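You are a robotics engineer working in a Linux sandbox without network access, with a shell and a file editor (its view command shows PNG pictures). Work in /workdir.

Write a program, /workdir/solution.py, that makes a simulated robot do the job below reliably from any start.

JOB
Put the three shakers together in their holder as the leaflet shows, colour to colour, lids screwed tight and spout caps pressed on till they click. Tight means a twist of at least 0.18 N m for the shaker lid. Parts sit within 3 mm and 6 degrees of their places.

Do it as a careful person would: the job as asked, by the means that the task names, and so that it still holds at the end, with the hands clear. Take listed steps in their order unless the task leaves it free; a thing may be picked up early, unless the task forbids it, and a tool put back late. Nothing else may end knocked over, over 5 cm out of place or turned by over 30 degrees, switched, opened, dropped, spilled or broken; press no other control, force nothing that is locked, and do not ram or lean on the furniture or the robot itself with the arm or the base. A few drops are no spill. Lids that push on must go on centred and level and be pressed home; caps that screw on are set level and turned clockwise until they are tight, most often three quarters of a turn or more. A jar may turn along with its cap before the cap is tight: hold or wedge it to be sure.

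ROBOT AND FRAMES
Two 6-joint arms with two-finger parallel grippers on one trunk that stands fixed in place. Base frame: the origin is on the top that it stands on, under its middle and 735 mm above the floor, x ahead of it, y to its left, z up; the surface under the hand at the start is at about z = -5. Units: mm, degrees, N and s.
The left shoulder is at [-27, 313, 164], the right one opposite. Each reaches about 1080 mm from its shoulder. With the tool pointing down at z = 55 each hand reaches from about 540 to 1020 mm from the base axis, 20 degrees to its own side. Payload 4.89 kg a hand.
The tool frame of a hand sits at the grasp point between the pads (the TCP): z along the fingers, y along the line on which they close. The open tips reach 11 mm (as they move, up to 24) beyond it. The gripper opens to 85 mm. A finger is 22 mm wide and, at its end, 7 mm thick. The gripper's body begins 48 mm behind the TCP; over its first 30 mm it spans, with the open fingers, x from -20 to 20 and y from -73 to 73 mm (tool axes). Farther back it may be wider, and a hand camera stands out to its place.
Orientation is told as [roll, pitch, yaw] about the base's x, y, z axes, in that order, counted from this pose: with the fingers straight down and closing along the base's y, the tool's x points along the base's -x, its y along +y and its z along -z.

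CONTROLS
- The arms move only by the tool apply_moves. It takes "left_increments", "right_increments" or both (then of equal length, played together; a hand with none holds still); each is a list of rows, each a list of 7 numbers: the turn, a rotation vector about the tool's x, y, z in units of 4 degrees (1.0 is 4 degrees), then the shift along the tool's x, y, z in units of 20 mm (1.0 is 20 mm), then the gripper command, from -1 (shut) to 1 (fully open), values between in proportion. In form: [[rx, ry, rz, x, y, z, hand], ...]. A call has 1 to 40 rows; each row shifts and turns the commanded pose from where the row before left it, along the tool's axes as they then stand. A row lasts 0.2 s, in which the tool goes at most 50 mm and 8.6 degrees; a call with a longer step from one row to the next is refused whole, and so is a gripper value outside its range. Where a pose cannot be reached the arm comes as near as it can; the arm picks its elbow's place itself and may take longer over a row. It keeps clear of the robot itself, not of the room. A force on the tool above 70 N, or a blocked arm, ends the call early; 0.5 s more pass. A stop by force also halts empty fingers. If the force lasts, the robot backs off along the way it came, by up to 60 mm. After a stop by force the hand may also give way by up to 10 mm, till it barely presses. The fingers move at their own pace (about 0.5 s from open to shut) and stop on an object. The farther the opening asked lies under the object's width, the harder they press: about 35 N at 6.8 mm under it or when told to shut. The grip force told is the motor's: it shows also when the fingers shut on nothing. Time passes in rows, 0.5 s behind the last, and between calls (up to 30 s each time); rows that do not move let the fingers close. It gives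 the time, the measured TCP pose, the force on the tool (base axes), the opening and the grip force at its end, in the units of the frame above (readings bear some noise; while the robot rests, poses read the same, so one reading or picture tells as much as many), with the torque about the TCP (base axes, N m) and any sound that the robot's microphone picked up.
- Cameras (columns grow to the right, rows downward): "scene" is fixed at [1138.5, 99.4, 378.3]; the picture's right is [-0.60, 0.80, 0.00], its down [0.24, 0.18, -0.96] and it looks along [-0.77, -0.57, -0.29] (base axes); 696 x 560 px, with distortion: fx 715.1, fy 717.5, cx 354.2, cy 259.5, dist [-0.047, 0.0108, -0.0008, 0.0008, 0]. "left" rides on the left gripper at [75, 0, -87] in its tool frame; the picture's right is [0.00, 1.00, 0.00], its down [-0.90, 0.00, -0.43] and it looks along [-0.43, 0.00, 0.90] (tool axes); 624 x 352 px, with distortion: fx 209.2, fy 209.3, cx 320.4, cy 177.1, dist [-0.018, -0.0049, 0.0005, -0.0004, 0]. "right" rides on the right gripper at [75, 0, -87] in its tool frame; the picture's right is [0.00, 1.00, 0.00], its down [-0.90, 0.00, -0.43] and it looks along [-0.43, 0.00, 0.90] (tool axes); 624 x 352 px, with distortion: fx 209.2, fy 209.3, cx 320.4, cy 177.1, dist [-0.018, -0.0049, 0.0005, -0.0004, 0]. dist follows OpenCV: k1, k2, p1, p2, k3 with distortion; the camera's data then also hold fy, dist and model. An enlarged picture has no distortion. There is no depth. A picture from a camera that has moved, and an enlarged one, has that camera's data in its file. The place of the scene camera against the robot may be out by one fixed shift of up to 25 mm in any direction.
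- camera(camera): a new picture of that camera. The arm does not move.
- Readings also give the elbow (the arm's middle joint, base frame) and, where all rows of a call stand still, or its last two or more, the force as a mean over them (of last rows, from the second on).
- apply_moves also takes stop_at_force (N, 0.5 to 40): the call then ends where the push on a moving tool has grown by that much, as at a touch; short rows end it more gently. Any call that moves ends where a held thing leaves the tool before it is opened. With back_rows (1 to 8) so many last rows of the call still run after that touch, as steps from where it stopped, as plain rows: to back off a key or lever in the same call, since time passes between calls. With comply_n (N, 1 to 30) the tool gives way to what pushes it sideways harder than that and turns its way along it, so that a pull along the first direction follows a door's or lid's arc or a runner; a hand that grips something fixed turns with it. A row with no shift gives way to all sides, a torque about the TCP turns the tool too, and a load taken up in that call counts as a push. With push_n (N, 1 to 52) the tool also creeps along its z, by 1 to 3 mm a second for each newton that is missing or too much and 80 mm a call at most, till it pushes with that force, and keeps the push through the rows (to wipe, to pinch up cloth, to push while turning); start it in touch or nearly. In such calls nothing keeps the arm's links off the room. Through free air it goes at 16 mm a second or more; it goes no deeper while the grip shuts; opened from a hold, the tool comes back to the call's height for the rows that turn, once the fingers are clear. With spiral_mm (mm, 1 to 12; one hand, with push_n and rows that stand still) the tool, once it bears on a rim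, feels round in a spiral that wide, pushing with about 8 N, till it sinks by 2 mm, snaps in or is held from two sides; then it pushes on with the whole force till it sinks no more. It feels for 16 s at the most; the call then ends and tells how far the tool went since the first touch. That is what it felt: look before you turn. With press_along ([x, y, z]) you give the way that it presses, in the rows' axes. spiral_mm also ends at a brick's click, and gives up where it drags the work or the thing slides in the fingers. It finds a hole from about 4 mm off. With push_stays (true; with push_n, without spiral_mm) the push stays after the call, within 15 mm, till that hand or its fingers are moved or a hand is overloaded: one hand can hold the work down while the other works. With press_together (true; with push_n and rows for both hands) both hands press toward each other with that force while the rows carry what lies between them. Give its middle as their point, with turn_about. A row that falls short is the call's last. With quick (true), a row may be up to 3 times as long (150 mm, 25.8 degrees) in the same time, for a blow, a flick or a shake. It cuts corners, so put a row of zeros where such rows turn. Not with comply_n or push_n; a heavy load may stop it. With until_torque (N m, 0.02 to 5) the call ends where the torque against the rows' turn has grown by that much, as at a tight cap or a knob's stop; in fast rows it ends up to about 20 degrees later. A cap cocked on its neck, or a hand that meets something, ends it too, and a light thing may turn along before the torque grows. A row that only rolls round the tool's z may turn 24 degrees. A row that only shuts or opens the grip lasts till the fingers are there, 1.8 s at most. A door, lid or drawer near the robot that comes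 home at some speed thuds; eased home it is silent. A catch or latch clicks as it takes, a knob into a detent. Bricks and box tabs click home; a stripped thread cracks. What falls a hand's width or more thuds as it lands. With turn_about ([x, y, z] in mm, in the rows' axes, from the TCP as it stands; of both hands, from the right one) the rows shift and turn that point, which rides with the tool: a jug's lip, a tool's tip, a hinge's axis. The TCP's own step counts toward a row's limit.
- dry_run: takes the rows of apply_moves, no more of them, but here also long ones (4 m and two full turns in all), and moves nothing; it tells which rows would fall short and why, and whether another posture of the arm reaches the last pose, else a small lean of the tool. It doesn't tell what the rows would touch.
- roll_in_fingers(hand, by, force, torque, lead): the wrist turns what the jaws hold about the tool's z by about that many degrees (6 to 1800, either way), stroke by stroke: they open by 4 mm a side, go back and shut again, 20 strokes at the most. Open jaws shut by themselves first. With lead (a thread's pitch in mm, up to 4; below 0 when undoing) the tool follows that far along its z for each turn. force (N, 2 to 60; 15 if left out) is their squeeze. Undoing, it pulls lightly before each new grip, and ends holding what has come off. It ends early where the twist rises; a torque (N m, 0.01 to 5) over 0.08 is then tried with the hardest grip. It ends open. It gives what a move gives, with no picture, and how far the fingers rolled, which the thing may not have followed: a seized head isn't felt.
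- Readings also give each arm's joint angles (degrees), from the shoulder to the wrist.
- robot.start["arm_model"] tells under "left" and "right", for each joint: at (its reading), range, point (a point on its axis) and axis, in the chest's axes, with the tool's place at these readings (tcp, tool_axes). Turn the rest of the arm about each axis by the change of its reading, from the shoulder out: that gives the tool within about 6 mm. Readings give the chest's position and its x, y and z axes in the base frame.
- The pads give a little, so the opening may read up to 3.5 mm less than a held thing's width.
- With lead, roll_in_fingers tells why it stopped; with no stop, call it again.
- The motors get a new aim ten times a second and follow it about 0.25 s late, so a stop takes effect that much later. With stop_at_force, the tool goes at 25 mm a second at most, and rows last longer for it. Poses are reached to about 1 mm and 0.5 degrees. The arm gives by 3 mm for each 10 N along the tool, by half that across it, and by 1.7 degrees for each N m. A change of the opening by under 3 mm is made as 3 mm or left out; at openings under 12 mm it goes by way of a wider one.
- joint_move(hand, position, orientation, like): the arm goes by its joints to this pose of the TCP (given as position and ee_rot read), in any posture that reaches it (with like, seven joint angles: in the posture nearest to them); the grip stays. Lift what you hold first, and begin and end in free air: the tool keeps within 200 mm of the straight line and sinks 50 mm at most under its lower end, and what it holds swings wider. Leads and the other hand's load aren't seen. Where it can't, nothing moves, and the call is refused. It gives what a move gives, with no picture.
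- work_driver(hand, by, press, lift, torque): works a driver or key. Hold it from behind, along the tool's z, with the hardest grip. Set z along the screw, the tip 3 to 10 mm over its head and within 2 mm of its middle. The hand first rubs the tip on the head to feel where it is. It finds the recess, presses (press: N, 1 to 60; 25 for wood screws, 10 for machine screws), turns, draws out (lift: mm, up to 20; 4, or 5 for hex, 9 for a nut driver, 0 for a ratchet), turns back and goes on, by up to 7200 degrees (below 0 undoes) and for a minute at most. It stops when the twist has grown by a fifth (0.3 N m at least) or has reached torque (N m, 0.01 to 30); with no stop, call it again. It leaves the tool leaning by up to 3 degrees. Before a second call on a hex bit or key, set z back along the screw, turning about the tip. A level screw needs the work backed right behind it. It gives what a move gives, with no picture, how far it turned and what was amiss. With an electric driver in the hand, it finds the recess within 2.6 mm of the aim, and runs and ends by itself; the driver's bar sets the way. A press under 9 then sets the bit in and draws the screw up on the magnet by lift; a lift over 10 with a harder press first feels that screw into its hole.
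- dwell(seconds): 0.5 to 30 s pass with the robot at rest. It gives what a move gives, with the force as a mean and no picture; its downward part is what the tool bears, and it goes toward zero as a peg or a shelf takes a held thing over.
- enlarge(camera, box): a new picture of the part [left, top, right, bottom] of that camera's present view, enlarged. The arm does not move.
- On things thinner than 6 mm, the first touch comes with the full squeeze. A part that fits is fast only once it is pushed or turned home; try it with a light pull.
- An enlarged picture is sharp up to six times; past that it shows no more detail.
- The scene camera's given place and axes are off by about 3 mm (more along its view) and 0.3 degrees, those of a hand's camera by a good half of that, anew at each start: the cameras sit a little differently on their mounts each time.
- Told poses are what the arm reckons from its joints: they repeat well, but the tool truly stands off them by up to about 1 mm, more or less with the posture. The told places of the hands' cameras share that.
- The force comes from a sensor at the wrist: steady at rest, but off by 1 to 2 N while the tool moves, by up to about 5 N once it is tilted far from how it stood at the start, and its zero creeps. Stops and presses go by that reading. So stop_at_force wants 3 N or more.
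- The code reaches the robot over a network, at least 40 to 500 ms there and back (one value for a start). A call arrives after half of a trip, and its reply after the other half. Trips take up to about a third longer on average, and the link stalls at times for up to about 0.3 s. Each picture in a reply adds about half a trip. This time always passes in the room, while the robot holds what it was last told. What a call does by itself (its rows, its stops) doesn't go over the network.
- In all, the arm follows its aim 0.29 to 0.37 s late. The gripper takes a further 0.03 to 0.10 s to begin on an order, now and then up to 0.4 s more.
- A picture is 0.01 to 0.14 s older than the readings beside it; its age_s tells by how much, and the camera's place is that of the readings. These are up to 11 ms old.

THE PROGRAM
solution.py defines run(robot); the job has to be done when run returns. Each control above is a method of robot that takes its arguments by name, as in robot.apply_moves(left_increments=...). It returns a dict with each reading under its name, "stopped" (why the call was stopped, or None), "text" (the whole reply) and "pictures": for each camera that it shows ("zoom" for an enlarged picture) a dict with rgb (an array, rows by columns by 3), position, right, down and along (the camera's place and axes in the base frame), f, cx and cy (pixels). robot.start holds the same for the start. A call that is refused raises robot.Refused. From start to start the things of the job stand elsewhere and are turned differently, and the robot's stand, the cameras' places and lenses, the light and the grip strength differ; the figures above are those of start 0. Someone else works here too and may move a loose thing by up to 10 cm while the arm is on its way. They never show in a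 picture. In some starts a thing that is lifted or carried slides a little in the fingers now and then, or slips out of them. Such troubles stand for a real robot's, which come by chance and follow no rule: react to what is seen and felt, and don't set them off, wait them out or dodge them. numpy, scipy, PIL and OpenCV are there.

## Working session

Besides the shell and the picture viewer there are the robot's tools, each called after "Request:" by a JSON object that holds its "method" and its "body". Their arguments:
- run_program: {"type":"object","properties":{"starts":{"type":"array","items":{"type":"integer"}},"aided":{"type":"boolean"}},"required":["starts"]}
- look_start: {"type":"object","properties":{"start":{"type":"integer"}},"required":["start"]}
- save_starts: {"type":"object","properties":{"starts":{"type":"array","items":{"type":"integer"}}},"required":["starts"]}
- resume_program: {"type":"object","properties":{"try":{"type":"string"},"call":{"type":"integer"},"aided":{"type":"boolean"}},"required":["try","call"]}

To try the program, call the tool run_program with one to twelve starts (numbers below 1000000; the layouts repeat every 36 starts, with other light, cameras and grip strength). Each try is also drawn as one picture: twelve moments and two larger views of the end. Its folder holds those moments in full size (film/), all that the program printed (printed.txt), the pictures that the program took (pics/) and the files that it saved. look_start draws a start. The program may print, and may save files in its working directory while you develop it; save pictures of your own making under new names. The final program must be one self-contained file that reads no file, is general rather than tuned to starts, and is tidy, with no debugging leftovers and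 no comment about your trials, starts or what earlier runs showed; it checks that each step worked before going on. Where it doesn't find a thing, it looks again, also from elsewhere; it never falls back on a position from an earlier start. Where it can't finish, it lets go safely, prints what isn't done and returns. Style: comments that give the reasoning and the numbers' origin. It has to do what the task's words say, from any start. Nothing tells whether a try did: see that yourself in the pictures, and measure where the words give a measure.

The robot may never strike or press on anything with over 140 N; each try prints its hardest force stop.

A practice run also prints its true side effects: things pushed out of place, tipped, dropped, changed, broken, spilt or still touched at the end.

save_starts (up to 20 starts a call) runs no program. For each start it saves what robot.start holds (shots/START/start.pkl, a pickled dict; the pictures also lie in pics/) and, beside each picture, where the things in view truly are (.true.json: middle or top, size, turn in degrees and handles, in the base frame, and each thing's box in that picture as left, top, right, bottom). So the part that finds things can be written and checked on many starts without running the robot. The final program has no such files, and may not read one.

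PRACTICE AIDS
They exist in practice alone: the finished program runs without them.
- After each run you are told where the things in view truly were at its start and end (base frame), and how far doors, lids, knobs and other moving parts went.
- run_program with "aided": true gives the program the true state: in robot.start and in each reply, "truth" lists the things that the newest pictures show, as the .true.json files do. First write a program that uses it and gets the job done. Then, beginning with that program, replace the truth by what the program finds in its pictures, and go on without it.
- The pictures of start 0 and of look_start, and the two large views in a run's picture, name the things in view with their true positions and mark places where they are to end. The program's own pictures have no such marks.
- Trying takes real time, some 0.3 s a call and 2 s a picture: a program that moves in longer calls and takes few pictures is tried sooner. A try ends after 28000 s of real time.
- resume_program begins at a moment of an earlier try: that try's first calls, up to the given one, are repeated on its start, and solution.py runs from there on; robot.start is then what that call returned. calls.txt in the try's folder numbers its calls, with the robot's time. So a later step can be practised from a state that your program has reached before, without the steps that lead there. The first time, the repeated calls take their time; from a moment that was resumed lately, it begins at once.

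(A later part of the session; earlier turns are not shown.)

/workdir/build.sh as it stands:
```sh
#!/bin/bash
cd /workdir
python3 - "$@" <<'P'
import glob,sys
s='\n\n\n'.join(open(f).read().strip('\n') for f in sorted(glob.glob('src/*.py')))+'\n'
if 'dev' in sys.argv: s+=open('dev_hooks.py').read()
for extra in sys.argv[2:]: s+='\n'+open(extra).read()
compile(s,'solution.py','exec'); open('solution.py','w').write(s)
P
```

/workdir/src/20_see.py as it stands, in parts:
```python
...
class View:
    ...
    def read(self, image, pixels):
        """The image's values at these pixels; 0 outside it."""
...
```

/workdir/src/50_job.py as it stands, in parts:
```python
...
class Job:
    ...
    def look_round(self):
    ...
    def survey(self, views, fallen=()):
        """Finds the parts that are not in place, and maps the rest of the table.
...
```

```bash
cd /workdir && head -c 28000 src/50_job.py
```

```text
# --------------------------------------------------------------------------------------- the job

# Places high over the table from which the camera sees all of the area, and from several sides
LOOKOUTS = [Pose(np.array([x, y, 330.0]), yaw) for x, y, yaw in (
    (590, -620, 0), (340, -590, 0), (340, -280, 0), (600, -280, 0), (820, -300, 0),
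    (800, -340, -90), (790, -450, -160), (790, -600, 0), (780, -540, 90))]
OVER_ALL = 165.0    # TCP height at which the tips pass 25 over a bottle, the tallest loose thing
GOOD_MATCH = 0.55   # share of a part's edge that has to be seen where it is expected
MOST_SETBACKS = 7   # on any one step, before that shaker is given up

# Height of a part's foot over the foot of the part that takes it (measured): when first set on,
# and when home. And how far it then reaches into or over that part.
SET_ON = {CAGE: 102.0, LID: 111.7, CAP: 22.2}
HOME = {CAGE: 102.0, LID: 106.7, CAP: 20.8}
OVERLAP = {BOTTLE: 30.0, CAGE: 18.0, LID: 11.0, CAP: 13.0}
PITCH = 3.0         # of the lid's thread
TIGHT = 0.35        # N m: twice what is asked, and well under the 0.6 at which the pads slip
LEANS = (-40, 52)   # beyond these the camera or the hand's other side meets the table


def lowest_tip(pose, gap):
    return pose.points(grid((-11, 11), [0], [tip_reach(gap)]))[:, 2].min()


def grasp_pose(part, yaw, lean):
    """Where the tool takes a part, with the jaws' line square to the part's axis."""
    kind, pose = part.kind, Pose(np.zeros(3), yaw, lean)
    if part.upright:
        # A leaning pad takes it nearer to its lower corner, to get as much of it as it can
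        touch = pose.points([-11 * np.sin(np.radians(lean)), 0, tip_reach(kind.width)])
        pose = pose.moved(part.foot - touch)
        return pose.moved(Z * (part.foot[2] + kind.tips - lowest_tip(pose, kind.width)))
    touch = pose.points([0, 0, tip_reach(part.width) - kind.radius / 2])
    pose = pose.moved(part.points(Z * kind.waist) - touch)
    ground = np.vstack(part.clouds)[:, 2].min()
    return pose.moved(Z * max(ground + 3 - lowest_tip(pose, part.width), 0))


def righting_lean(held):
    """The lean at which the held part stands upright."""
    axis = held.axes[:, 2]
    return float(np.degrees(np.arctan2(axis[0], -axis[2])))


def place_pose(held, foot, yaw):
    """Where the tool has to be for the held part to stand upright with its foot there."""
    pose = Pose(np.zeros(3), yaw, righting_lean(held))
    return pose.moved(foot - pose.points(held.foot))


def every(step, yaw=0.0):
    """Yaws over all of the wrist's range that differ from this one by multiples of the step."""
    return wrap(yaw, step) + np.arange(-360, 361, step)


def grasps_of(part):
    """Ways to take a part, as (pose, opening, cost)."""
    if part.upright:
        # Upright if it can; the camera sees a held part better from above than from its side
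        yaws = every(90, bearing(part.axes[:, 0])) if part.kind is BOTTLE else every(15)
        ways = [(grasp_pose(part, yaw, lean), 0.4 * abs(lean) + 3 * (lean < 0))
                for yaw in yaws for lean in (0, 10, -10, 18, -18, 25, -25, 32, -32)]
    else:
        # Leaning such that it can then be turned as far toward upright as possible
        round_about = part.kind is not BOTTLE and not 8 < part.tilt < 172
        yaws = every(30 if round_about else 180, bearing(part.axes[:, 2]))
        ways = []
        for yaw, lean in product(yaws, np.linspace(*LEANS, 11)):
            pose = grasp_pose(part, yaw, lean)
            end = righting_lean(pose.hold(part))
            ways.append((pose, 0.3 * abs(end - np.clip(end, *LEANS)) + 0.05 * abs(lean)))
    return [(pose, part.width + 2 * play, cost + extra)
            for pose, cost in ways for play, extra in ((9, 0), (4, 4))]


class Job:
    def __init__(self, robot):
        self.arm = Arm(robot)
        self.world = None
        self.held = None        # the part in the fingers, in the tool's frame
        self.held_gap = 0.0     # the opening with which it was taken

    # ---- moving about

    def travel(self, goal, lowest=OVER_ALL):
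        """Up, across and down to the goal; by default over all that someone could have moved."""
        arm, held = self.arm, self.held
        way = self.world.route(arm.pose, goal, arm.gap if held else arm.opening, held, lowest)
        if way is None:
            raise Setback("there is no clear way")
        # The repeated poses let the arm, which lags, catch up at the corners
        across = way if held else way[::2]
        arm.move(way[0], *across, way[-1], way[-1], goal, mm=30 if held else 48)

    def choose(self, options, ignore):
        """Of (pose, opening, cost), the roomiest for its cost that the arm can get to."""
        arm, world, ranked = self.arm, self.world, []
        now = arm.pose
        for pose, opening, cost in options:
            room = world.room_for(pose, opening, ignore=ignore) if wrist_allows(pose) else 0
            if room > 0:
                ranked.append((min(room, 16) - cost - 0.008 * abs(pose.yaw - now.yaw), pose, opening))
        for _, pose, opening in sorted(ranked, key=lambda option: -option[0])[:40]:
            way = [within_reach(now.toward(pose, share).at_height(OVER_ALL + 40))
                   for share in (0, 0.5, 1)]
            if all(way) and arm.reaches(way + [pose]):
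                return pose, opening
        raise Setback("the hand has no room there")

    def overlook(self, point, yaw=0.0, behind=75.0):
        """Takes the camera high over the point and that far to its side, as the reach allows."""
        spot = (point - SHOULDER + heading(yaw) * (75 - behind)) * [1, 1, 0]
        spot *= np.clip(length(spot), 290, 780) / length(spot)
        pose = Pose(SHOULDER * [1, 1, 0] + spot + Z * 300, yaw)
        self.travel(self.world.raised_clear(pose, OPEN) or pose)

    # ---- looking

    def look_round(self):
        arm, views = self.arm, []
        first = np.argmin([length(pose.at - arm.pose.at) for pose in LOOKOUTS])
        for pose in LOOKOUTS[first:] + LOOKOUTS[:first]:
            if self.world:
                self.travel(pose)
            else:
                arm.move(arm.pose.at_height(max(arm.pose.at[2], pose.at[2])), pose)
            views.append(arm.look())
        return views

    def learn_the_table(self):
        views = []
        for _ in range(2):
            views += self.look_round()
            self.arm.lens.white = white_from_table(views)
            holder = find_holder(views, AREA)
            if holder:
                self.world = World(holder, find_leaflet(views, holder))
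                self.survey(views)
                return
        raise Setback("the holder was not found")

    def calibrate(self):
        """Looks at the holder's dots from two heights, with the wrist turned all round."""
        arm, world = self.arm, self.world
        dots = np.vstack([world.holder.dot_of(c) + ring(22, 0) for c in COLOURS])
        sights = []
        for extra in (0, 30):
            for yaw, height in ((90, 200), (90, 55), (0, 55), (-90, 200), (-90, 55), (-170, 55)):
                pose = Pose(world.holder.dot + Z * (height + extra), yaw)
                self.travel(world.raised_clear(pose, OPEN), 0.0)
                sights.append(arm.look(dots))
            world.holder, scatter = calibrate(sights, world.holder, arm.lens)
            if scatter < 0.4:
                return
        raise Setback("the holder's dots could not be measured")

    def inspect(self, guess):
        """Looks closely at a guess; gives the part if that is what stands upright there."""
        self.overlook(guess.foot)
        view = self.arm.look_at(guess, 30)
        x, y, _ = guess.foot
        again = find_blobs([view], guess.kind, guess.colour, (x - 25, x + 25, y - 25, y + 25))
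        part, match = max((fit_upright([view], start, (0, 30, 60))
                           for start in [guess] + [part for _, part in again[:1]]),
                          key=lambda fit: fit[1])
        return part if match > (GOOD_MATCH if part.kind is BOTTLE else 0.7) else None

    def examine(self, kind, colour, near):
        """Looks at a point from three sides; gives the part if that is what lies there."""
        reach = np.hypot(kind.radius, kind.height / 2) + 20
        views = []
        for yaw in (100, -20, -140):
            self.overlook(near, yaw, 170)
            views.append(self.arm.look(near + reach * np.vstack([np.eye(3), -np.eye(3)])))
        part, match = fit_any(views, kind, colour, near)
        if part.tilt < 6:
            part, _ = fit_upright(views, replace(part, axes=turn(Z, bearing(part.axes[:, 0]))))
        return part if match > GOOD_MATCH else None

    def survey(self, views, fallen=()):
        """Finds the parts that are not in place, and maps the rest of the table.

        Parts of the kinds and colours in fallen may lie any way up, and on other things.
        """
        world = self.world
        before, world.loose = world.loose, []
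        hidden = world.clouds(world.placed)
        guesses = [guess for kind, colour in dict.fromkeys(world.missing())
                   for guess in find_blobs(views, kind, colour, AREA, hidden=hidden)]
        for _, guess in sorted(guesses, key=lambda guess: -guess[0]):
            name = (guess.kind, guess.colour)
            things = world.holder.boxes[:1] + [part.box for part in world.loose]
            if name in world.missing() and min(b.distance(guess.foot + Z * 8) for b in things) > 6:
                known = [part for part in before if (part.kind, part.colour) == name
                         and length(part.foot - guess.foot) < 8]
                part = (known[0] if known else
                        self.examine(*name, guess.middle) if name in fallen else self.inspect(guess))
                world.loose += [part] if part else []
        for name in world.missing() if fallen else ():
            self.find_fallen(views, *name)
        world.map_the_rest(views)

    def find_fallen(self, views, kind, colour):
        """Examines the best patches of the colour that nothing known accounts for."""
        world = self.world
        hidden = world.clouds(world.loose + world.placed)
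        hidden += [world.holder.dot_of(c) + ring(10, 0) for c in COLOURS]
        size = min(kind.radius, kind.height / 2)
        lump = replace(kind, blob=(size / 2, np.hypot(kind.radius, kind.height / 2) + 6, 0, 0))
        spots = [spot for z in (TABLE, Holder.TOP, Holder.FLOOR + BOTTLE.height)
                 for spot in find_blobs(views, lump, colour, AREA, z + size, hidden)]
        for _, spot in sorted(spots, key=lambda spot: -spot[0])[:3]:
            part = self.examine(kind, colour, spot.foot)
            if part:
                world.loose.append(part)
                return

    def measure(self, part, turns=()):
        """Takes a new look at a part that is in view, and notes where it is."""
        view = self.arm.look_at(part)
        seen, match = (fit_upright([view], part, turns) if part.upright else
                       fit_edges([view], part, [slide(X, 3), slide(Y, 3), swing(Z, 4)]))
        if match < GOOD_MATCH - 0.1:
            raise Setback(f"the {part} is not where it was")
        part.foot, part.axes = seen.foot, seen.axes

    def seat_of(self, kind, colour, heights=SET_ON):
        """Where the foot of that part of a shaker goes."""
        if kind is BOTTLE:
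            return self.world.holder.pocket_of(colour)
        under = self.world.stacks[colour][KINDS.index(LID if kind is CAP else BOTTLE)]
        return under.points(Z * heights[kind])

    def seen_in_seat(self, kind, colour, heights=SET_ON):
        """Looks at that seat of a shaker; gives the part if it sits there."""
        part = Part(kind, "white" if kind is CAGE else colour, self.seat_of(kind, colour, heights),
                    turn(Z, self.world.holder.yaw))
        view = self.arm.look_at(part)
        if kind is CAP:     # its edges hardly show against the lid; its height is felt later
            return None if spout_is_open(view, self.world.stacks[colour][2]) else part
        seen, match = fit_edges([view], part, [slide(X, 2), slide(Y, 2), slide(Z, 3),
                                               swing(X, 3), swing(Y, 3)])
        if match < GOOD_MATCH or length(seen.foot - part.foot) > 5.5 or seen.tilt > 6:
            return None
        return fit_upright([view], part)[0]

    def check_shakers(self):
        """Looks at the top of each shaker: is the last part still there, or the next one too?"""
        world = self.world
        for colour, parts in world.stacks.items():
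            pose = Pose(world.holder.pocket_of(colour) + Z * 200, world.holder.yaw - 90)
            self.travel(world.raised_clear(pose, OPEN))
            known = len(parts)
            del parts[world.progress(colour):]
            for kind in KINDS[len(parts):][:1]:
                part = self.seen_in_seat(kind, colour)
                if part:
                    part.home = kind in (BOTTLE, CAGE)
                    parts.append(part)
            while 0 < len(parts) <= known and parts[-1].home and not self.seen_in_seat(
                    parts[-1].kind, colour, HOME):
                parts.pop()

    # ---- taking and putting

    def close_on(self, part):
        arm = self.arm
        arm.grip(0)
        # The pads give, so the opening may read up to 3.5 under the width; a cage tapers by 7
        if not (-4 if part.upright else -9) < arm.gap - part.width < 2:
            gap = arm.gap
            arm.grip(part.width + 16)
            raise Setback(f"the fingers closed to {gap} mm on the {part}")

    def pick(self, part):
        """Takes a part. It is looked at again and again on the way, for it may be moved."""
        arm, kind = self.arm, part.kind
        grasp, arm.opening = self.choose(grasps_of(part), [part])
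        planned = replace(part)
        just_over = Z * (np.vstack(part.clouds)[:, 2].max() + 10 - lowest_tip(grasp, part.width))

        def aim():
            turned = 0.0
            if kind is BOTTLE and part.upright:
                turned = wrap(bearing(part.axes[:, 0]) - grasp.yaw, 90)
            if length(part.foot - planned.foot) > 7 or abs(turned) > 8:
                raise Setback(f"the {part} has been moved")
            return grasp_pose(part, grasp.yaw + turned, grasp.lean)

        high = grasp.at_height(max(OVER_ALL, (grasp.at + just_over)[2]))
        self.travel(within_reach(high))
        self.measure(part, (0, 30, 60))
        arm.feel_to(aim().moved(just_over))
        self.measure(part)
        arm.settle(aim().moved(just_over), 1.0)
        arm.feel_to(aim())
        self.measure(part)
        arm.settle(aim(), 0.8)
        self.close_on(part)
        self.world.loose.remove(part)
        if part.upright:
            part.axes = turn(Z, arm.pose.yaw)       # the pads have squared a bottle to themselves
            seen, match = fit_upright([arm.look_at(part)], part)
            part = seen if match > GOOD_MATCH else part
        self.held, self.held_gap = arm.pose.hold(part), arm.gap

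    def still_held(self):
        return self.held is not None and self.arm.gap > self.held_gap - 4

    def measure_held(self):
        if not self.still_held():
            raise Setback(f"the {self.held} has slipped out of the fingers")
        guess = self.arm.pose.carry(self.held)
        view = self.arm.look_at(guess)
        seen, match = fit_held(view, guess)
        if match < GOOD_MATCH - 0.1:
            raise Setback(f"the {guess} does not show in the fingers as it was taken")
        self.held = view.hand.hold(seen)

    def let_go(self, opening):
        """Opens, and rises till the tips are 12 over the part."""
        arm = self.arm
        top = np.vstack(arm.pose.carry(self.held).clouds)[:, 2].max()
        arm.grip(opening)
        self.held = None
        arm.move(arm.pose.moved(Z * (top + 12 - lowest_tip(arm.pose, opening))), mm=15)

    def put_down(self):
        """Sets the held part on a free bit of table, as nearly upright as the hand can turn it."""
        arm, held = self.arm, self.held
        upright = righting_lean(held)
        options = []
        for rank, spot in enumerate(self.world.free_spots(arm.pose.at)[:5]):
            for yaw, share in product(every(30), (1.0, 0.9, 0.75, 0.0)):
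                lean = arm.pose.lean + share * (np.clip(upright, *LEANS) - arm.pose.lean)
                pose = Pose(np.zeros(3), yaw, lean)
                pose = pose.moved(spot - pose.carry(held).middle)
                low = min(np.vstack(pose.carry(held).clouds)[:, 2].min(), lowest_tip(pose, arm.gap))
                options.append((pose.moved(Z * (TABLE - low)), arm.gap + 18,
                                0.6 * abs(upright - lean) + 2 * rank))
        seat, opening = self.choose(options, [])
        self.travel(seat.moved(Z * 15), 0.0)
        arm.through([seat.moved(-Z * 10)], 3, stop_at_force=4)
        self.let_go(opening)

    def place(self, colour):
        """Carries the held part to the shaker of that colour, sets it on and looks at it."""
        arm, world, kind = self.arm, self.world, self.held.kind
        foot = self.seat_of(kind, colour)
        seat, opening = self.choose(
            [(place_pose(self.held, foot, yaw), kind.width + 2 * play, cost)
             for yaw in every(90 if kind is BOTTLE else 15, world.holder.yaw)
             for play, cost in ((7, 0), (3, 4))], world.stacks[colour])
        just_over = Z * (OVERLAP[kind] + 5)
        stage = seat.moved(just_over)
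        if kind in (LID, CAP):      # beside the shaker it does not show against its own colour
            front = world.holder.front
            stage = stage.moved(front * 45 * np.sign((arm.pose.at - foot) @ front))
        self.travel(world.raised_clear(stage, arm.gap, self.held) or stage, 0.0)
        for attempt in range(3):
            self.measure_held()
            seat = place_pose(self.held, foot, seat.yaw)
            if attempt == 0:
                arm.move(seat.at_height(max(arm.pose.at[2], (seat.at + just_over)[2] + 8)), mm=25)
            arm.settle(seat.moved(just_over))
            if self.lower(seat, feel_round=attempt > 0):
                break
            arm.move(seat.moved(just_over + Z * 10), mm=15)
        else:
            raise Setback(f"the {self.held} does not go into its seat")
        self.let_go(opening)
        part = self.seen_in_seat(kind, colour)
        if part is None:
            raise Setback(f"the {kind.name} does not show in its seat")
        part.home = kind in (BOTTLE, CAGE)
        world.stacks[colour].append(part)

    def lower(self, seat, feel_round):
        """Lowers the held part, giving way sideways; says whether it got to its seat.

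        A part that catches on an edge mostly goes on once the push has been eased.
        """
        arm = self.arm
        for push in range(3):
            if push == 2 and feel_round:
                arm.push(10, spiral_mm=4)
            arm.through([arm.pose.at_height(seat.at[2] - 6)], 3, comply_n=3,
                        stop_at_force=12 if self.held.kind is BOTTLE else 5)
            if not self.still_held():
                raise Setback(f"the {self.held} has slipped out of the fingers")
            if arm.pose.at[2] - seat.at[2] < 3:
                return True
        return False

    # ---- screwing and pressing

    def screw(self, colour):
        """Turns the lid clockwise, a wrist's range at a time, till the twist is TIGHT."""
        arm, lid = self.arm, self.world.stacks[colour][-1]
        arm.opening = opening = LID.width + 14
        grasp = grasp_pose(lid, 0.0, 0.0)
        grasp = replace(grasp, yaw=posture(grasp)[1] + WRIST_RANGE)
        self.travel(grasp.moved(Z * 45))
        arm.settle(grasp.moved(Z * 20), 1.0)
        arm.feel_to(grasp)
        turned = 0.0
        # The thread takes a turn and a half; a lid that spins on has not caught it
        while turned < 1000:
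            arm.through([grasp.moved(-Z * PITCH * min(turned, 540) / 360)], degrees=20)
            arm.settle(grasp.moved(-Z * PITCH * min(turned, 540) / 360), 0.6)
            self.close_on(lid)
            tight = self.stroke(8.0 if turned == 0 else 4.0)
            turned += max(grasp.yaw - arm.pose.yaw, 100)
            arm.grip(opening)
            if tight:
                break
        arm.move(arm.pose.moved(Z * 45), mm=15)
        seen = self.seen_in_seat(LID, colour, HOME)
        if not tight or seen is None:
            raise Setback(f"the {lid} did not screw home")
        lid.foot, lid.home = seen.foot, True

    def stroke(self, spin):
        """Turns the gripped lid by spin degrees a row; says whether it got tight."""
        arm = self.arm
        rest, stopped = arm.twist, None
        while not stopped and arm.wrist < 140:
            stopped = arm.push(6, [spin] * int(min(40, (148 - arm.wrist) / spin)), until_torque=0.12)
        # That stop springs back, so the last degrees go in plain steps: about 0.1 N m each
        for _ in range(12 if stopped else 0):
            arm.through([replace(arm.pose, yaw=arm.pose.yaw - 1.2)])
            if arm.twist - rest >= TIGHT:
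                return True
        return False

    def press(self, colour):
        """Presses on the cap's top with the shut finger tips, harder each time, till it clicks."""
        arm, cap = self.arm, self.world.stacks[colour][-1]
        top = cap.points(Z * (CAP.height + tip_reach(0)))
        pose, _ = self.choose([(Pose(top, yaw), 0.0, 0.0) for yaw in every(15)],
                              self.world.stacks[colour])
        arm.grip(0)
        self.travel(pose.moved(Z * 16))
        arm.settle(pose.moved(Z * 8), 0.8)
        arm.through([pose.moved(-Z * 5)], 2, stop_at_force=4)
        loose_by = arm.pose.at[2] - pose.at[2]
        for force in (20, 32, 42, 52) if abs(loose_by) < 3.5 else ():
            arm.push(force, [0.0] * 6)
            if any("snap" in sound or "click" in sound for sound in arm.sounds):
                cap.home = True
                break
        arm.move(pose.moved(Z * 30), mm=15)
        if not cap.home:
            raise Setback(f"the {cap} did not click on")

    # ---- the whole

    def advance(self, colour):
        """Does the next step on the shaker of that colour."""
        world = self.world
        kind = KINDS[world.progress(colour)]
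        if len(world.stacks[colour]) == world.progress(colour):
            self.arm.sounds.clear()
            name = (kind, "white" if kind is CAGE else colour)
            self.in_work = name
            parts = [part for part in world.loose if (part.kind, part.colour) == name]
            if not parts:
                raise Setback(f"the {name[1]} {kind.name} was not found")
            part = min(parts, key=lambda part: (part.upright, length(part.foot - self.arm.pose.at)))
            upright = part.upright
            self.pick(part)
            if not upright:
                raise Setback(f"the {part} has to be stood up first")
            self.place(colour)
        if kind is LID:
            self.screw(colour)
        if kind is CAP:
            self.press(colour)

    def clear_the_hand(self):
        """Lets go safely of whatever is held, and rises."""
        arm = self.arm
        if self.still_held():
            self.put_down()
        self.held = None
        arm.move(within_reach(arm.pose.at_height(max(arm.pose.at[2], OVER_ALL + 40))))
        arm.grip(OPEN)

    def recover(self):
        """After a setback: empties the hand, and finds out anew where everything is."""
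        self.clear_the_hand()
        self.check_shakers()
        self.survey(self.look_round(), [self.in_work])

    def do_all(self):
        self.arm.park_the_left_hand()
        self.learn_the_table()
        self.calibrate()
        world, setbacks, unsure = self.world, Counter(), False
        while True:
            steps = [(world.progress(colour), colour) for colour in COLOURS]
            steps = [step for step in steps
                     if step[0] < len(KINDS) and setbacks[step] < MOST_SETBACKS]
            if not steps:
                return
            step = min(steps)
            try:
                if unsure:
                    self.recover()
                else:
                    self.advance(step[1])
                unsure = False
            except Setback as why:
                print(f"Setback: {why}")
                setbacks[step] += 1
                unsure = True


def run(robot):
    job = Job(robot)
    try:
        job.do_all()
        job.clear_the_hand()
        job.check_shakers()
        print([job.world.progress(colour) for colour in COLOURS])
    except Setback as why:
        print("Not done:", why)
```

```bash
cd /workdir && tail -c +28001 src/50_job.py; cat dev_hooks.py
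```

```text
# ---- DEV HOOKS
import builtins, traceback, sys, time as _time
_log = open('log.txt', 'w'); _n = [0]; _job = [None]
np.set_printoptions(precision=1, suppress=True)
def L(*a):
    t = _job[0].arm.reply['time'] if _job[0] is not None and hasattr(_job[0], 'arm') else 0
    builtins.print(f'{t:6.1f}', *a, file=_log, flush=True)
def print(*a):
    L('PRINT', *a); builtins.print(*[str(x)[:110] for x in a])
def _overlay(view, parts, txt):
    im = np.ascontiguousarray(np.asarray(view.picture['rgb'])[..., ::-1]).copy()
    for p in parts:
        own, n, o = outline(view, p)
        for q, oo in zip(view.project(p.points(own))[::2], o[::2]):
            if np.all(np.abs(q) < 5000): cv2.circle(im, (int(q[0]*16), int(q[1]*16)), 12, (0,255,255) if oo else (255,0,255), -1, shift=4)
    cv2.putText(im, txt, (4, im.shape[0]-6), 0, .5, (0,0,0), 3); cv2.putText(im, txt, (4, im.shape[0]-6), 0, .5, (255,255,255), 1)
    _n[0] += 1; cv2.imwrite(f'ov{_n[0]:03d}.jpg', im); return _n[0]
import pickle
_fits = []
def _wrapfit(name):
    f = globals()[name]
    def g(views, guess, *a, **k):
        r = f(views, guess, *a, **k); who = sys._getframe(1).f_code.co_name
        if who not in ('fit_upright', 'calibrate', 'fit_any', 'fit_held') and (who != '<genexpr>' or name == 'fit_upright') and r:
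            views = views if isinstance(views, list) else [views]; guess = guess if isinstance(guess, Part) else r[0]
            for v in views[1:]: _overlay(v, [r[0]], who)
            p, m = r; n = _overlay(views[0], [p], f'{who} {p} {m:.2f}')
            v = views[0]; _fits.append((n, who, p.kind.name, p.colour, p.foot.copy(), p.axes.copy(), m, {k: x for k, x in v.picture.items() if k != 'rgb'}, cv2.imencode('.png', np.asarray(v.picture['rgb']))[1], v.hand.at, v.hand.angles, v.gap))
            L(f'  see[{n}] {who} {p} foot', p.foot, 'd', p.foot - guess.foot, f'tilt {p.tilt:.1f} m {m:.2f}')
        return r
    globals()[name] = g
for _k in ('fit_edges', 'fit_upright', 'fit_any', 'fit_held'):
    if _k in globals(): _wrapfit(_k)
_play = Arm.play
def _p(self, rows, **o):
    r = _play(self, rows, **o); R = self.reply; p = self.pose
    extra = [l[:70] for l in R['text'].split('\n') if l.startswith(('heard', 'the right'))]
    if o or r or extra or sys._getframe(1).f_code.co_name == 'grip' or abs(R['right_ft_torque'][2]) > .1:
        L('    mv', len(rows), ' '.join(f'{k[:6]}={v}' for k, v in o.items() if k != 'press_along'), p.at, p.angles, 'F', R['right_ft_force'], 'Tz', R['right_ft_torque'][2], 'gap', self.gap, (r or '')[:130].replace('(right hand)', '').split(';')[0], *extra)
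    return r
Arm.play = _p
def _wrapm(name):
    f = getattr(Job, name)
    def g(self, *a, **k):
        _job[0] = self
        if name != 'choose' and name != 'lower': L(name, *[getattr(x, 'name', x) for x in a if not isinstance(x, (list, Pose, float))])
        try: r = f(self, *a, **k)
        except Setback as e:
            if not getattr(e, 'logged', 0): L('SETBACK in', name, e); e.logged = 1
            raise
        if name == 'choose': L('  chose', r[0].at, r[0].angles, r[1], 'room %.1f' % self.world.room_for(r[0], r[1], ignore=a[1]))
        if name == 'lower': L('  short %.1f' % (self.arm.pose.at[2] - a[0].at[2]), r)
        if name == 'check_shakers': L('  stacks', [[p.home for p in s] for s in self.world.stacks.values()])
        if name == 'calibrate': L(self.world.holder, self.arm.lens.white.round(2).tolist(), self.arm.lens.error.round(2).tolist())
        if name == 'survey':
            L('  loose', len(self.world.loose), 'clutter', self.world.clutter.n); np.save(f'clutter{_n[0]}.npy', self.world.clutter.data)
        return r
    setattr(Job, name, g)
for _k in ('learn_the_table', 'calibrate', 'survey', 'pick', 'place', 'screw', 'press', 'choose', 'lower', 'put_down', 'recover', 'check_shakers', 'find_fallen', 'examine'):
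    if hasattr(Job, _k): _wrapm(_k)
_route = World.route
def _r(self, start, goal, gap, held=None, lowest=0.0):
    t = _time.process_time(); w = _route(self, start, goal, gap, held, lowest)
    if held and w: L('  route', len(w), 'foot z', [int(p.carry(held).balls[:, 2].min()) for p in w[::2]], 'cpu %.1f' % (_time.process_time() - t))
    return w
World.route = _r
_so = spout_is_open
def spout_is_open(view, lid):
    hole, top = (np.median(view.read(view.rgb.max(-1), view.project(lid.points(points)))) for points in (ring(3, LID.height), ring(20, 20)))
    L('  spout[%d] %.2f' % (_overlay(view, [], 'spout'), hole / top)); return _so(view, lid)
_run = run
def run(robot):
    try: _run(robot)
    except Exception:
        L(traceback.format_exc()); builtins.print('CRASH', traceback.format_exc()[-200:])
    L('END'); pickle.dump((_job[0].arm.lens.white, _job[0].arm.lens.error, _fits), open('fits.pkl', 'wb'))
```

```bash
cd /workdir && python3 - <<'P'
import re
f='src/50_job.py'; s=open(f).read()
s=s.replace("""        self.held_gap = 0.0     # the opening with which it was taken
""","""        self.held_gap = 0.0     # the opening with which it was taken
        self.in_work = None     # kind and colour of the part that was last reached for
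""")
s=s.replace("self.survey(self.look_round(), [self.in_work])","self.survey(self.look_round(), [self.in_work] if self.in_work else [])")
open(f,'w').write(s)
P
./build.sh dev
```

```text
(no output)
```

Request:
{"method": "run_program", "body": {"starts": [37,38,39]}}

```text
start 37: the program ran to its end; ended at 897 s after 468 calls; force stops 0; side effects: none; picture: runs/017_start37/film.png
truly, at the start (base frame, mm): shaker bottle middle [287.0, -595.0, 55.0], turned -37.0 degrees; mixing cage middle [525.0, -404.0, 12.0], turned 114.0 degrees; shaker bottle middle [782.0, -595.0, 55.0], turned -33.0 degrees; mixing cage middle [676.0, -354.0, 12.0], turned -164.0 degrees; shaker bottle middle [377.0, -395.0, 55.0], turned 103.0 degrees; mixing cage middle [399.0, -576.0, 12.0], turned 143.0 degrees; shaker lid middle [550.0, -229.0, 13.0], turned -59.0 degrees; spout cap middle [551.0, -565.0, 5.0], turned -144.0 degrees; shaker lid middle [254.0, -441.0, 13.0], turned -73.0 degrees; spout cap middle [461.0, -265.0, 5.0], turned 10.0 degrees; shaker lid middle [704.0, -437.0, 13.0], turned 37.0 degrees; spout cap middle [286.0, -354.0, 5.0], turned 60.0 degrees; leaflet middle [498.0, -748.0, 128.0], turned -180.0 degrees
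truly, at the end (base frame, mm): shaker bottle middle [553.0, -500.0, 61.0], turned -2.0 degrees; mixing cage middle [378.0, -500.0, 120.0], turned 112.0 degrees; shaker bottle middle [465.0, -500.0, 61.0], turned 88.0 degrees; mixing cage middle [553.0, -500.0, 120.0], turned -164.0 degrees; shaker bottle middle [377.0, -500.0, 61.0], turned 89.0 degrees; mixing cage middle [465.0, -501.0, 120.0], turned 138.0 degrees; shaker lid middle [553.0, -500.0, 126.0], turned 146.0 degrees; spout cap middle [553.0, -500.0, 138.0], turned -144.0 degrees; shaker lid middle [465.0, -500.0, 126.0], turned 103.0 degrees; spout cap middle [465.0, -500.0, 138.0], turned 10.0 degrees; shaker lid middle [377.0, -500.0, 125.0], turned -148.0 degrees; spout cap middle [377.0, -500.0, 138.0], turned 61.0 degrees; leaflet middle [498.0, -748.0, 128.0], turned -180.0 degrees; whisk middle [803.0, -525.0, 59.0], turned -180.0 degrees; post sleeve middle [803.0, -475.0, 60.0], turned -180.0 degrees
Setback: a move was stopped in row 5 (right hand): the held thing left the tool
[4, 4, 4]

start 38: the program ran to its end; ended at 660 s after 398 calls; force stops 0; side effects: none; picture: runs/017_start38/film.png
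truly, at the start (base frame, mm): shaker bottle middle [300.0, -645.0, 55.0], turned 20.0 degrees; mixing cage middle [350.0, -356.0, 12.0], turned -41.0 degrees; shaker bottle middle [792.0, -505.0, 55.0], turned 157.0 degrees; mixing cage middle [472.0, -620.0, 12.0], turned 91.0 degrees; shaker bottle middle [295.0, -560.0, 55.0], turned 176.0 degrees; mixing cage middle [350.0, -452.0, 12.0], turned -99.0 degrees; shaker lid middle [867.0, -393.0, 13.0], turned -47.0 degrees; spout cap middle [665.0, -386.0, 5.0], turned -119.0 degrees; shaker lid middle [616.0, -471.0, 13.0], turned -27.0 degrees; spout cap middle [717.0, -355.0, 5.0], turned -5.0 degrees; shaker lid middle [555.0, -298.0, 13.0], turned 117.0 degrees; spout cap middle [689.0, -446.0, 5.0], turned 58.0 degrees
truly, at the end (base frame, mm): shaker bottle middle [653.0, -550.0, 61.0], turned -1.0 degrees; mixing cage middle [653.0, -551.0, 120.0], turned -43.0 degrees; shaker bottle middle [565.0, -550.0, 61.0], turned 88.0 degrees; mixing cage middle [478.0, -551.0, 120.0], turned 88.0 degrees; shaker bottle middle [477.0, -550.0, 61.0], turned 178.0 degrees; mixing cage middle [565.0, -550.0, 120.0], turned -102.0 degrees; shaker lid middle [653.0, -550.0, 126.0], turned 111.0 degrees; spout cap middle [653.0, -550.0, 138.0], turned -119.0 degrees; shaker lid middle [565.0, -550.0, 125.0], turned 113.0 degrees; spout cap middle [565.0, -550.0, 138.0], turned -5.0 degrees; shaker lid middle [477.0, -550.0, 126.0], turned -68.0 degrees; spout cap middle [477.0, -550.0, 138.0], turned 54.0 degrees; leaflet middle [604.0, -788.0, 128.0], turned 172.0 degrees; whisk middle [903.0, -575.0, 59.0], turned -180.0 degrees; post sleeve middle [903.0, -525.0, 60.0], turned -180.0 degrees
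[4, 4, 4]

start 39: the program ran to its end; ended at 706 s after 430 calls; force stops 0; side effects: none; picture: runs/017_start39/film.png
truly, at the start (base frame, mm): shaker bottle middle [336.0, -555.0, 55.0], turned -60.0 degrees; mixing cage middle [847.0, -370.0, 12.0], turned -127.0 degrees; shaker bottle middle [824.0, -632.0, 55.0], turned -74.0 degrees; mixing cage middle [759.0, -459.0, 12.0], turned -167.0 degrees; shaker bottle middle [343.0, -455.0, 55.0], turned 36.0 degrees; mixing cage middle [550.0, -613.0, 12.0], turned -102.0 degrees; shaker lid middle [878.0, -497.0, 13.0], turned -24.0 degrees; spout cap middle [506.0, -481.0, 5.0], turned 164.0 degrees; shaker lid middle [612.0, -340.0, 13.0], turned 46.0 degrees; spout cap middle [681.0, -401.0, 5.0], turned -86.0 degrees; shaker lid middle [659.0, -471.0, 13.0], turned 94.0 degrees; spout cap middle [488.0, -645.0, 5.0], turned -88.0 degrees; leaflet middle [568.0, -797.0, 128.0], turned -176.0 degrees
truly, at the end (base frame, mm): shaker bottle middle [703.0, -550.0, 61.0], turned -92.0 degrees; shaker bottle middle [615.0, -550.0, 61.0], turned -92.0 degrees; mixing cage middle [527.0, -550.0, 120.0], turned -172.0 degrees; shaker bottle middle [527.0, -550.0, 61.0], turned -2.0 degrees; mixing cage middle [615.0, -550.0, 120.0], turned -103.0 degrees; shaker lid middle [703.0, -550.0, 126.0], turned 151.0 degrees; spout cap middle [703.0, -550.0, 138.0], turned 165.0 degrees; shaker lid middle [615.0, -550.0, 126.0], turned -154.0 degrees; spout cap middle [615.0, -550.0, 138.0], turned -87.0 degrees; shaker lid middle [527.0, -550.0, 126.0], turned -92.0 degrees; spout cap middle [527.0, -550.0, 138.0], turned -88.0 degrees; leaflet middle [568.0, -797.0, 128.0], turned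 -176.0 degrees; whisk middle [953.0, -575.0, 59.0], turned -180.0 degrees; post sleeve middle [953.0, -525.0, 60.0], turned -180.0 degrees
Setback: the bottle does not show in its seat
[4, 4, 4]
```

```bash
cd /workdir && grep -n -B14 -A45 SETBACK runs/017_start37/log.txt | cut -c1-200
```

```text
119- 293.8   see[59] seen_in_seat white cage foot [ 465.7 -501.2  103. ] d [ 0.9 -0.1  0. ] tilt 0.0 m 1.00
120- 293.8 pick white cage
121- 293.8   chose [ 675.2 -356.1   40.9] [-120.    0.    0.] 27 room 35.0
122- 298.9   see[60] measure white cage foot [ 675.7 -355.1   -5. ] d [0.5 1.  0. ] tilt 0.0 m 1.00
123- 304.8     mv 22 stop_a=6 [ 674.8 -356.3   63.4] [-120.    -0.2   -0.3] F [0.1, -0.2, 0.7] Tz 0.0 gap 26.9 
124- 304.8   see[61] measure white cage foot [ 676.  -355.4   -5. ] d [ 0.2 -0.3  0. ] tilt 0.0 m 0.99
125- 308.9     mv 6 stop_a=6 [ 676.3 -355.4   41.1] [-120.     0.2    0. ] F [0.6, 0.1, 0.6] Tz 0.0 gap 26.9 
126- 308.9   see[62] measure white cage foot [ 675.8 -355.1   -5. ] d [-0.2  0.2  0. ] tilt 0.0 m 0.79
127- 310.9     mv 1  [ 676.3 -355.4   41.2] [-120.    -0.2   -0.3] F [0.3, -0.2, 1.5] Tz 0.0 gap 8.8 
128- 310.9   see[63] pick white cage foot [ 676.6 -355.6   -5. ] d [ 0.8 -0.5  0. ] tilt 0.0 m 0.79
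129- 310.9 place red
130- 310.9   chose [ 553.1 -501.   149.2] [-119.9   -0.2    0. ] 23 room 40.1
131- 310.9   route 11 foot z [17, 57, 97, 137, 137, 135] cpu 0.1
132- 313.8     mv 16  [ 642.2 -394.3  116.8] [-120.     0.1    0. ] F [0.7, 0.7, 0.1] Tz -0.01 gap 0.0 stopped in row 5 : the held thing left the tool
133: 313.8 SETBACK in place a move was stopped in row 5 (right hand): the held thing left the tool
134- 313.8 PRINT Setback: a move was stopped in row 5 (right hand): the held thing left the tool
135- 313.8 recover
136- 317.1     mv 1  [ 642.2 -394.4  205. ] [-120.    -0.1   -0.1] F [0.3, 0.1, 0.1] Tz -0.02 gap 85.3 
137- 317.1 check_shakers
138- 320.4   see[64] seen_in_seat white cage foot [ 553.5 -501.3  103. ] d [0. 0. 0.] tilt 0.0 m 0.00
139- 320.4   see[65] seen_in_seat red bottle foot [ 553.4 -505.1   -0.5] d [ 0.6 -4.1 -1.5] tilt 1.4 m 0.93
140- 320.4   see[66] seen_in_seat red bottle foot [ 553.7 -501.4    1. ] d [ 0.9 -0.5  0. ] tilt 0.0 m 0.89
141- 324.2   see[67] seen_in_seat green lid foot [ 464.6 -501.2  112.7] d [-0.2 -0.  -0. ] tilt 0.1 m 0.04
142- 324.2   see[68] seen_in_seat white cage foot [ 465.5 -501.4  103. ] d [ 0.7 -0.2  0. ] tilt 0.5 m 1.00
143- 324.2   see[69] seen_in_seat white cage foot [ 465.6 -501.3  103. ] d [ 0.8 -0.1  0. ] tilt 0.0 m 1.00
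144- 328.0   see[70] seen_in_seat blue lid foot [ 373.6 -500.2  111.9] d [-3.8  0.7 -0.8] tilt 0.8 m 0.07
145- 328.0   see[71] seen_in_seat white cage foot [ 377.1 -500.5  103.1] d [-0.3  0.3  0.1] tilt 0.5 m 1.00
146- 328.0   see[72] seen_in_seat white cage foot [ 377.2 -500.5  103. ] d [-0.2  0.4  0. ] tilt 0.0 m 1.00
147- 328.0   stacks [[True], [True, True], [True, True]]
148- 372.3 survey
149- 372.3 examine cage white [ 666.7 -363.3   12. ]
150- 390.4   see[75] examine white cage foot [ 667.8 -362.8   -5.5] d [0. 0. 0.] tilt 0.2 m 0.92
151- 390.4   see[78] examine white cage foot [ 667.8 -362.8   -5.5] d [0.  0.1 0. ] tilt 0.0 m 0.91
152- 390.4   loose 7 clutter 20799
153- 390.4 pick white cage
154- 390.4   chose [ 667.8 -362.8   40.4] [-135.    0.    0.] 27 room 29.3
155- 396.7   see[79] measure white cage foot [ 667.9 -363.1   -5.5] d [ 0.1 -0.3  0. ] tilt 0.0 m 1.00
156- 402.7     mv 22 stop_a=6 [ 668.5 -362.8   61.6] [-134.7   -0.2    0. ] F [-0.1, 0.3, 0.5] Tz 0.0 gap 26.9 
157- 402.7   see[80] measure white cage foot [ 668.  -363.3   -5.5] d [ 0.1 -0.1  0. ] tilt 0.0 m 0.95
158- 405.4     mv 6 stop_a=6 [ 668.1 -363.6   41.4] [-135.2    0.3    0.1] F [0.2, 0.1, 0.4] Tz 0.01 gap 26.9 
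159- 405.4   see[81] measure white cage foot [ 668.1 -362.8   -5.5] d [0.1 0.4 0. ] tilt 0.0 m 0.83
160- 408.8     mv 1  [ 667.7 -362.5   40.4] [-135.2   -0.2    0. ] F [0.1, -0.2, 0.2] Tz -0.01 gap 8.8 
161- 408.8   see[82] pick white cage foot [ 668.  -363.2   -5.5] d [-0.  -0.4  0. ] tilt 0.0 m 0.78
162- 408.8 place red
163- 408.8   chose [ 553.2 -500.6  148.9] [-134.9   -0.2    0. ] 23 room 41.8
164- 408.8   route 10 foot z [38, 78, 118, 138, 136] cpu 0.1
165- 414.1   see[83] measure_held white cage foot [ 555.2 -502.   134.5] d [ 0.   0.  -0.6] tilt 2.0 m 0.92
166- 425.6     mv 11 comply=3 stop_a=5 [ 552.5 -502.5  148.7] [-134.6    2.     0.4] F [0.1, 0.3, 1.2] Tz -0.02 gap 8.8 stopped in row 10 : the force on the tool changed by as much as was asked
167- 425.6   short -0.7 True
168- 427.0     mv 1  [ 552.5 -502.5  148.8] [-134.6    2.     0.4] F [0.0, 0.5, 1.7] Tz -0.02 gap 22.4 
169- 428.5   see[84] seen_in_seat white cage foot [ 553.7 -502.   103.2] d [ 0.2 -0.7  0.2] tilt 1.2 m 0.99
170- 428.5   see[85] seen_in_seat white cage foot [ 553.9 -502.   103. ] d [ 0.4 -0.7  0. ] tilt 0.0 m 0.99
171- 428.5 pick blue lid
172- 428.5   chose [ 703.1 -438.6   18.8] [-135.    0.    0.] 72 room 26.0
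173- 433.5   see[86] measure blue lid foot [ 703.5 -438.    -5. ] d [0.4 0.5 0. ] tilt 0.0 m 1.00
174- 439.4     mv 22 stop_a=6 [ 703.3 -438.7   61.5] [-134.7    0.     0.2] F [0.1, 0.6, -0.3] Tz -0.01 gap 72.8 
175- 439.4   see[87] measure blue lid foot [ 703.7 -437.7   -5. ] d [0.3 0.3 0. ] tilt 0.0 m 1.00
176- 445.7     mv 10 stop_a=6 [ 704.1 -437.    19.1] [-135.2    0.2   -0.2] F [0.4, 0.4, 0.3] Tz -0.01 gap 72.8 
177- 445.7   see[88] measure blue lid foot [ 703.6 -437.9   -5. ] d [-0.1 -0.2  0. ] tilt 0.0 m 0.99
178- 449.6     mv 1  [ 703.3 -437.7   19.4] [-134.7    0.2   -0.2] F [0.9, 0.1, 2.5] Tz -0.01 gap 53.7 
```

```bash
cd /workdir && grep -n -B22 -A22 SETBACK runs/017_start39/log.txt | cut -c1-200
```

```text
45- 125.5     mv 11 comply=3 stop_a=12 [ 527.1 -550.6   90.1] [-180.2   -0.1    0.2] F [-0.1, 0.5, 1.8] Tz 0.0 gap 52.1 stopped in row 11 : the force on the tool changed by as much as was asked
46- 125.5   short -0.7 True
47- 126.6     mv 1  [ 527.  -550.6   90. ] [-180.2   -0.1    0.2] F [0.3, 0.2, 0.4] Tz 0.01 gap 65.9 
48- 128.3   see[30] seen_in_seat blue bottle foot [ 528.2 -551.9    0.5] d [ 1.  -0.9 -0.5] tilt 0.3 m 0.83
49- 128.3   see[31] seen_in_seat blue bottle foot [ 528.  -551.6    1. ] d [ 0.8 -0.6  0. ] tilt 0.0 m 0.83
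50- 128.3 pick green bottle
51- 128.3   chose [ 823.9 -633.    83.6] [-164.4    0.     0. ] 70 room 42.1
52- 132.2   see[32] measure green bottle foot [ 824.8 -632.7   -5. ] d [0.9 0.3 0. ] tilt 0.0 m 0.86
53- 134.2     mv 5 stop_a=6 [ 825.  -633.1  146. ] [-165.6    0.    -0.1] F [0.5, 0.5, 0.3] Tz -0.01 gap 69.9 
54- 134.2   see[33] measure green bottle foot [ 824.6 -633.    -5. ] d [-0.2 -0.3  0. ] tilt 0.0 m 0.86
55- 137.8     mv 14 stop_a=6 [ 825.4 -633.1   83.7] [-165.5    0.1    0.4] F [0.4, 0.6, 0.4] Tz 0.01 gap 69.9 
56- 137.8   see[34] measure green bottle foot [ 824.3 -632.6   -5. ] d [-0.3  0.4  0. ] tilt 0.0 m 0.81
57- 142.0     mv 1  [ 824.4 -632.4   84. ] [-165.5    0.     0. ] F [1.1, 0.8, 2.7] Tz -0.01 gap 52.1 
58- 142.0   see[35] pick green bottle foot [ 824.9 -633.6   -5. ] d [ 0.5 -1.   0. ] tilt 0.0 m 0.76
59- 142.0 place green
60- 142.0   chose [ 615.1 -549.8   90. ] [-180.1    0.     0. ] 66 room 29.9
61- 142.0   route 13 foot z [10, 48, 48, 45, 46, 46, 46] cpu 0.1
62- 146.6   see[36] measure_held green bottle foot [ 616.2 -551.6   44.6] d [ 0.5 -0.  -0.9] tilt 0.5 m 0.85
63- 157.4     mv 15 comply=3 stop_a=12 [ 615.1 -550.2   90.4] [-179.7   -0.5    0.1] F [-1.6, 0.5, 8.0] Tz 0.03 gap 52.1 
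64- 157.4   short -0.5 True
65- 158.9     mv 1  [ 615.1 -550.    90.4] [-179.8   -0.5    0.2] F [0.1, 0.5, 0.5] Tz 0.01 gap 65.9 
66- 160.6   see[37] seen_in_seat green bottle foot [ 609.7 -553.5    0.1] d [-5.5 -2.3 -0.9] tilt 2.3 m 0.88
67: 160.6 SETBACK in place the bottle does not show in its seat
68- 160.6 PRINT Setback: the bottle does not show in its seat
69- 160.6 recover
70- 163.2     mv 1  [ 615.4 -550.8  204.6] [-179.8   -0.7   -0.3] F [0.1, 0.5, -0.2] Tz -0.01 gap 84.8 
71- 163.2 check_shakers
72- 167.5   see[38] seen_in_seat red bottle foot [ 703.2 -551.2    1. ] d [0. 0. 0.] tilt 0.0 m 0.00
73- 170.0   see[39] seen_in_seat green bottle foot [ 614.7 -555.4   -0.8] d [-0.5 -4.2 -1.8] tilt 1.6 m 0.88
74- 170.0   see[40] seen_in_seat green bottle foot [ 615.  -551.4    1. ] d [-0.2 -0.2  0. ] tilt 0.0 m 0.84
75- 172.5   see[41] seen_in_seat white cage foot [ 526.4 -551.5  103.7] d [-1.7  0.1  0.7] tilt 0.2 m 0.20
76- 172.5   see[42] seen_in_seat blue bottle foot [ 529.2 -551.7    0. ] d [ 2.  -0.7 -1. ] tilt 0.6 m 0.85
77- 172.5   see[43] seen_in_seat blue bottle foot [ 528.1 -551.6    1. ] d [ 0.8 -0.6  0. ] tilt 0.0 m 0.84
78- 172.5   stacks [[], [True], [True]]
79- 209.3 survey
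80- 209.3   loose 10 clutter 8096
81- 209.3 pick red bottle
82- 209.3   chose [ 336.6 -556.    83.6] [28.9  0.   0. ] 70 room 106.2
83- 216.5   see[44] measure red bottle foot [ 336.5 -556.1   -5. ] d [-0.  -0.1  0. ] tilt 0.0 m 0.90
84- 218.4     mv 5 stop_a=6 [ 336.4 -556.7  146. ] [29.6 -0.1 -0.2] F [-0.3, 0.2, 0.2] Tz 0.03 gap 69.9 
85- 218.4   see[45] measure red bottle foot [ 336.5 -555.9   -5. ] d [0.  0.2 0. ] tilt 0.0 m 0.86
86- 222.1     mv 14 stop_a=6 [ 335.8 -555.7   83.9] [29.6 -0.1 -0.2] F [-0.5, 0.4, 0.2] Tz 0.01 gap 69.9 
87- 222.1   see[46] measure red bottle foot [ 336.3 -555.7   -5. ] d [-0.2  0.2  0. ] tilt 0.0 m 0.82
88- 224.0     mv 1  [ 335.8 -555.6   84.1] [29.6  0.   0.1] F [-0.2, 0.7, 0.3] Tz 0.0 gap 52.1 
89- 224.0   see[47] pick red bottle foot [ 336.5 -556.1   -5. ] d [ 0.2 -0.4  0. ] tilt 0.0 m 0.75
```

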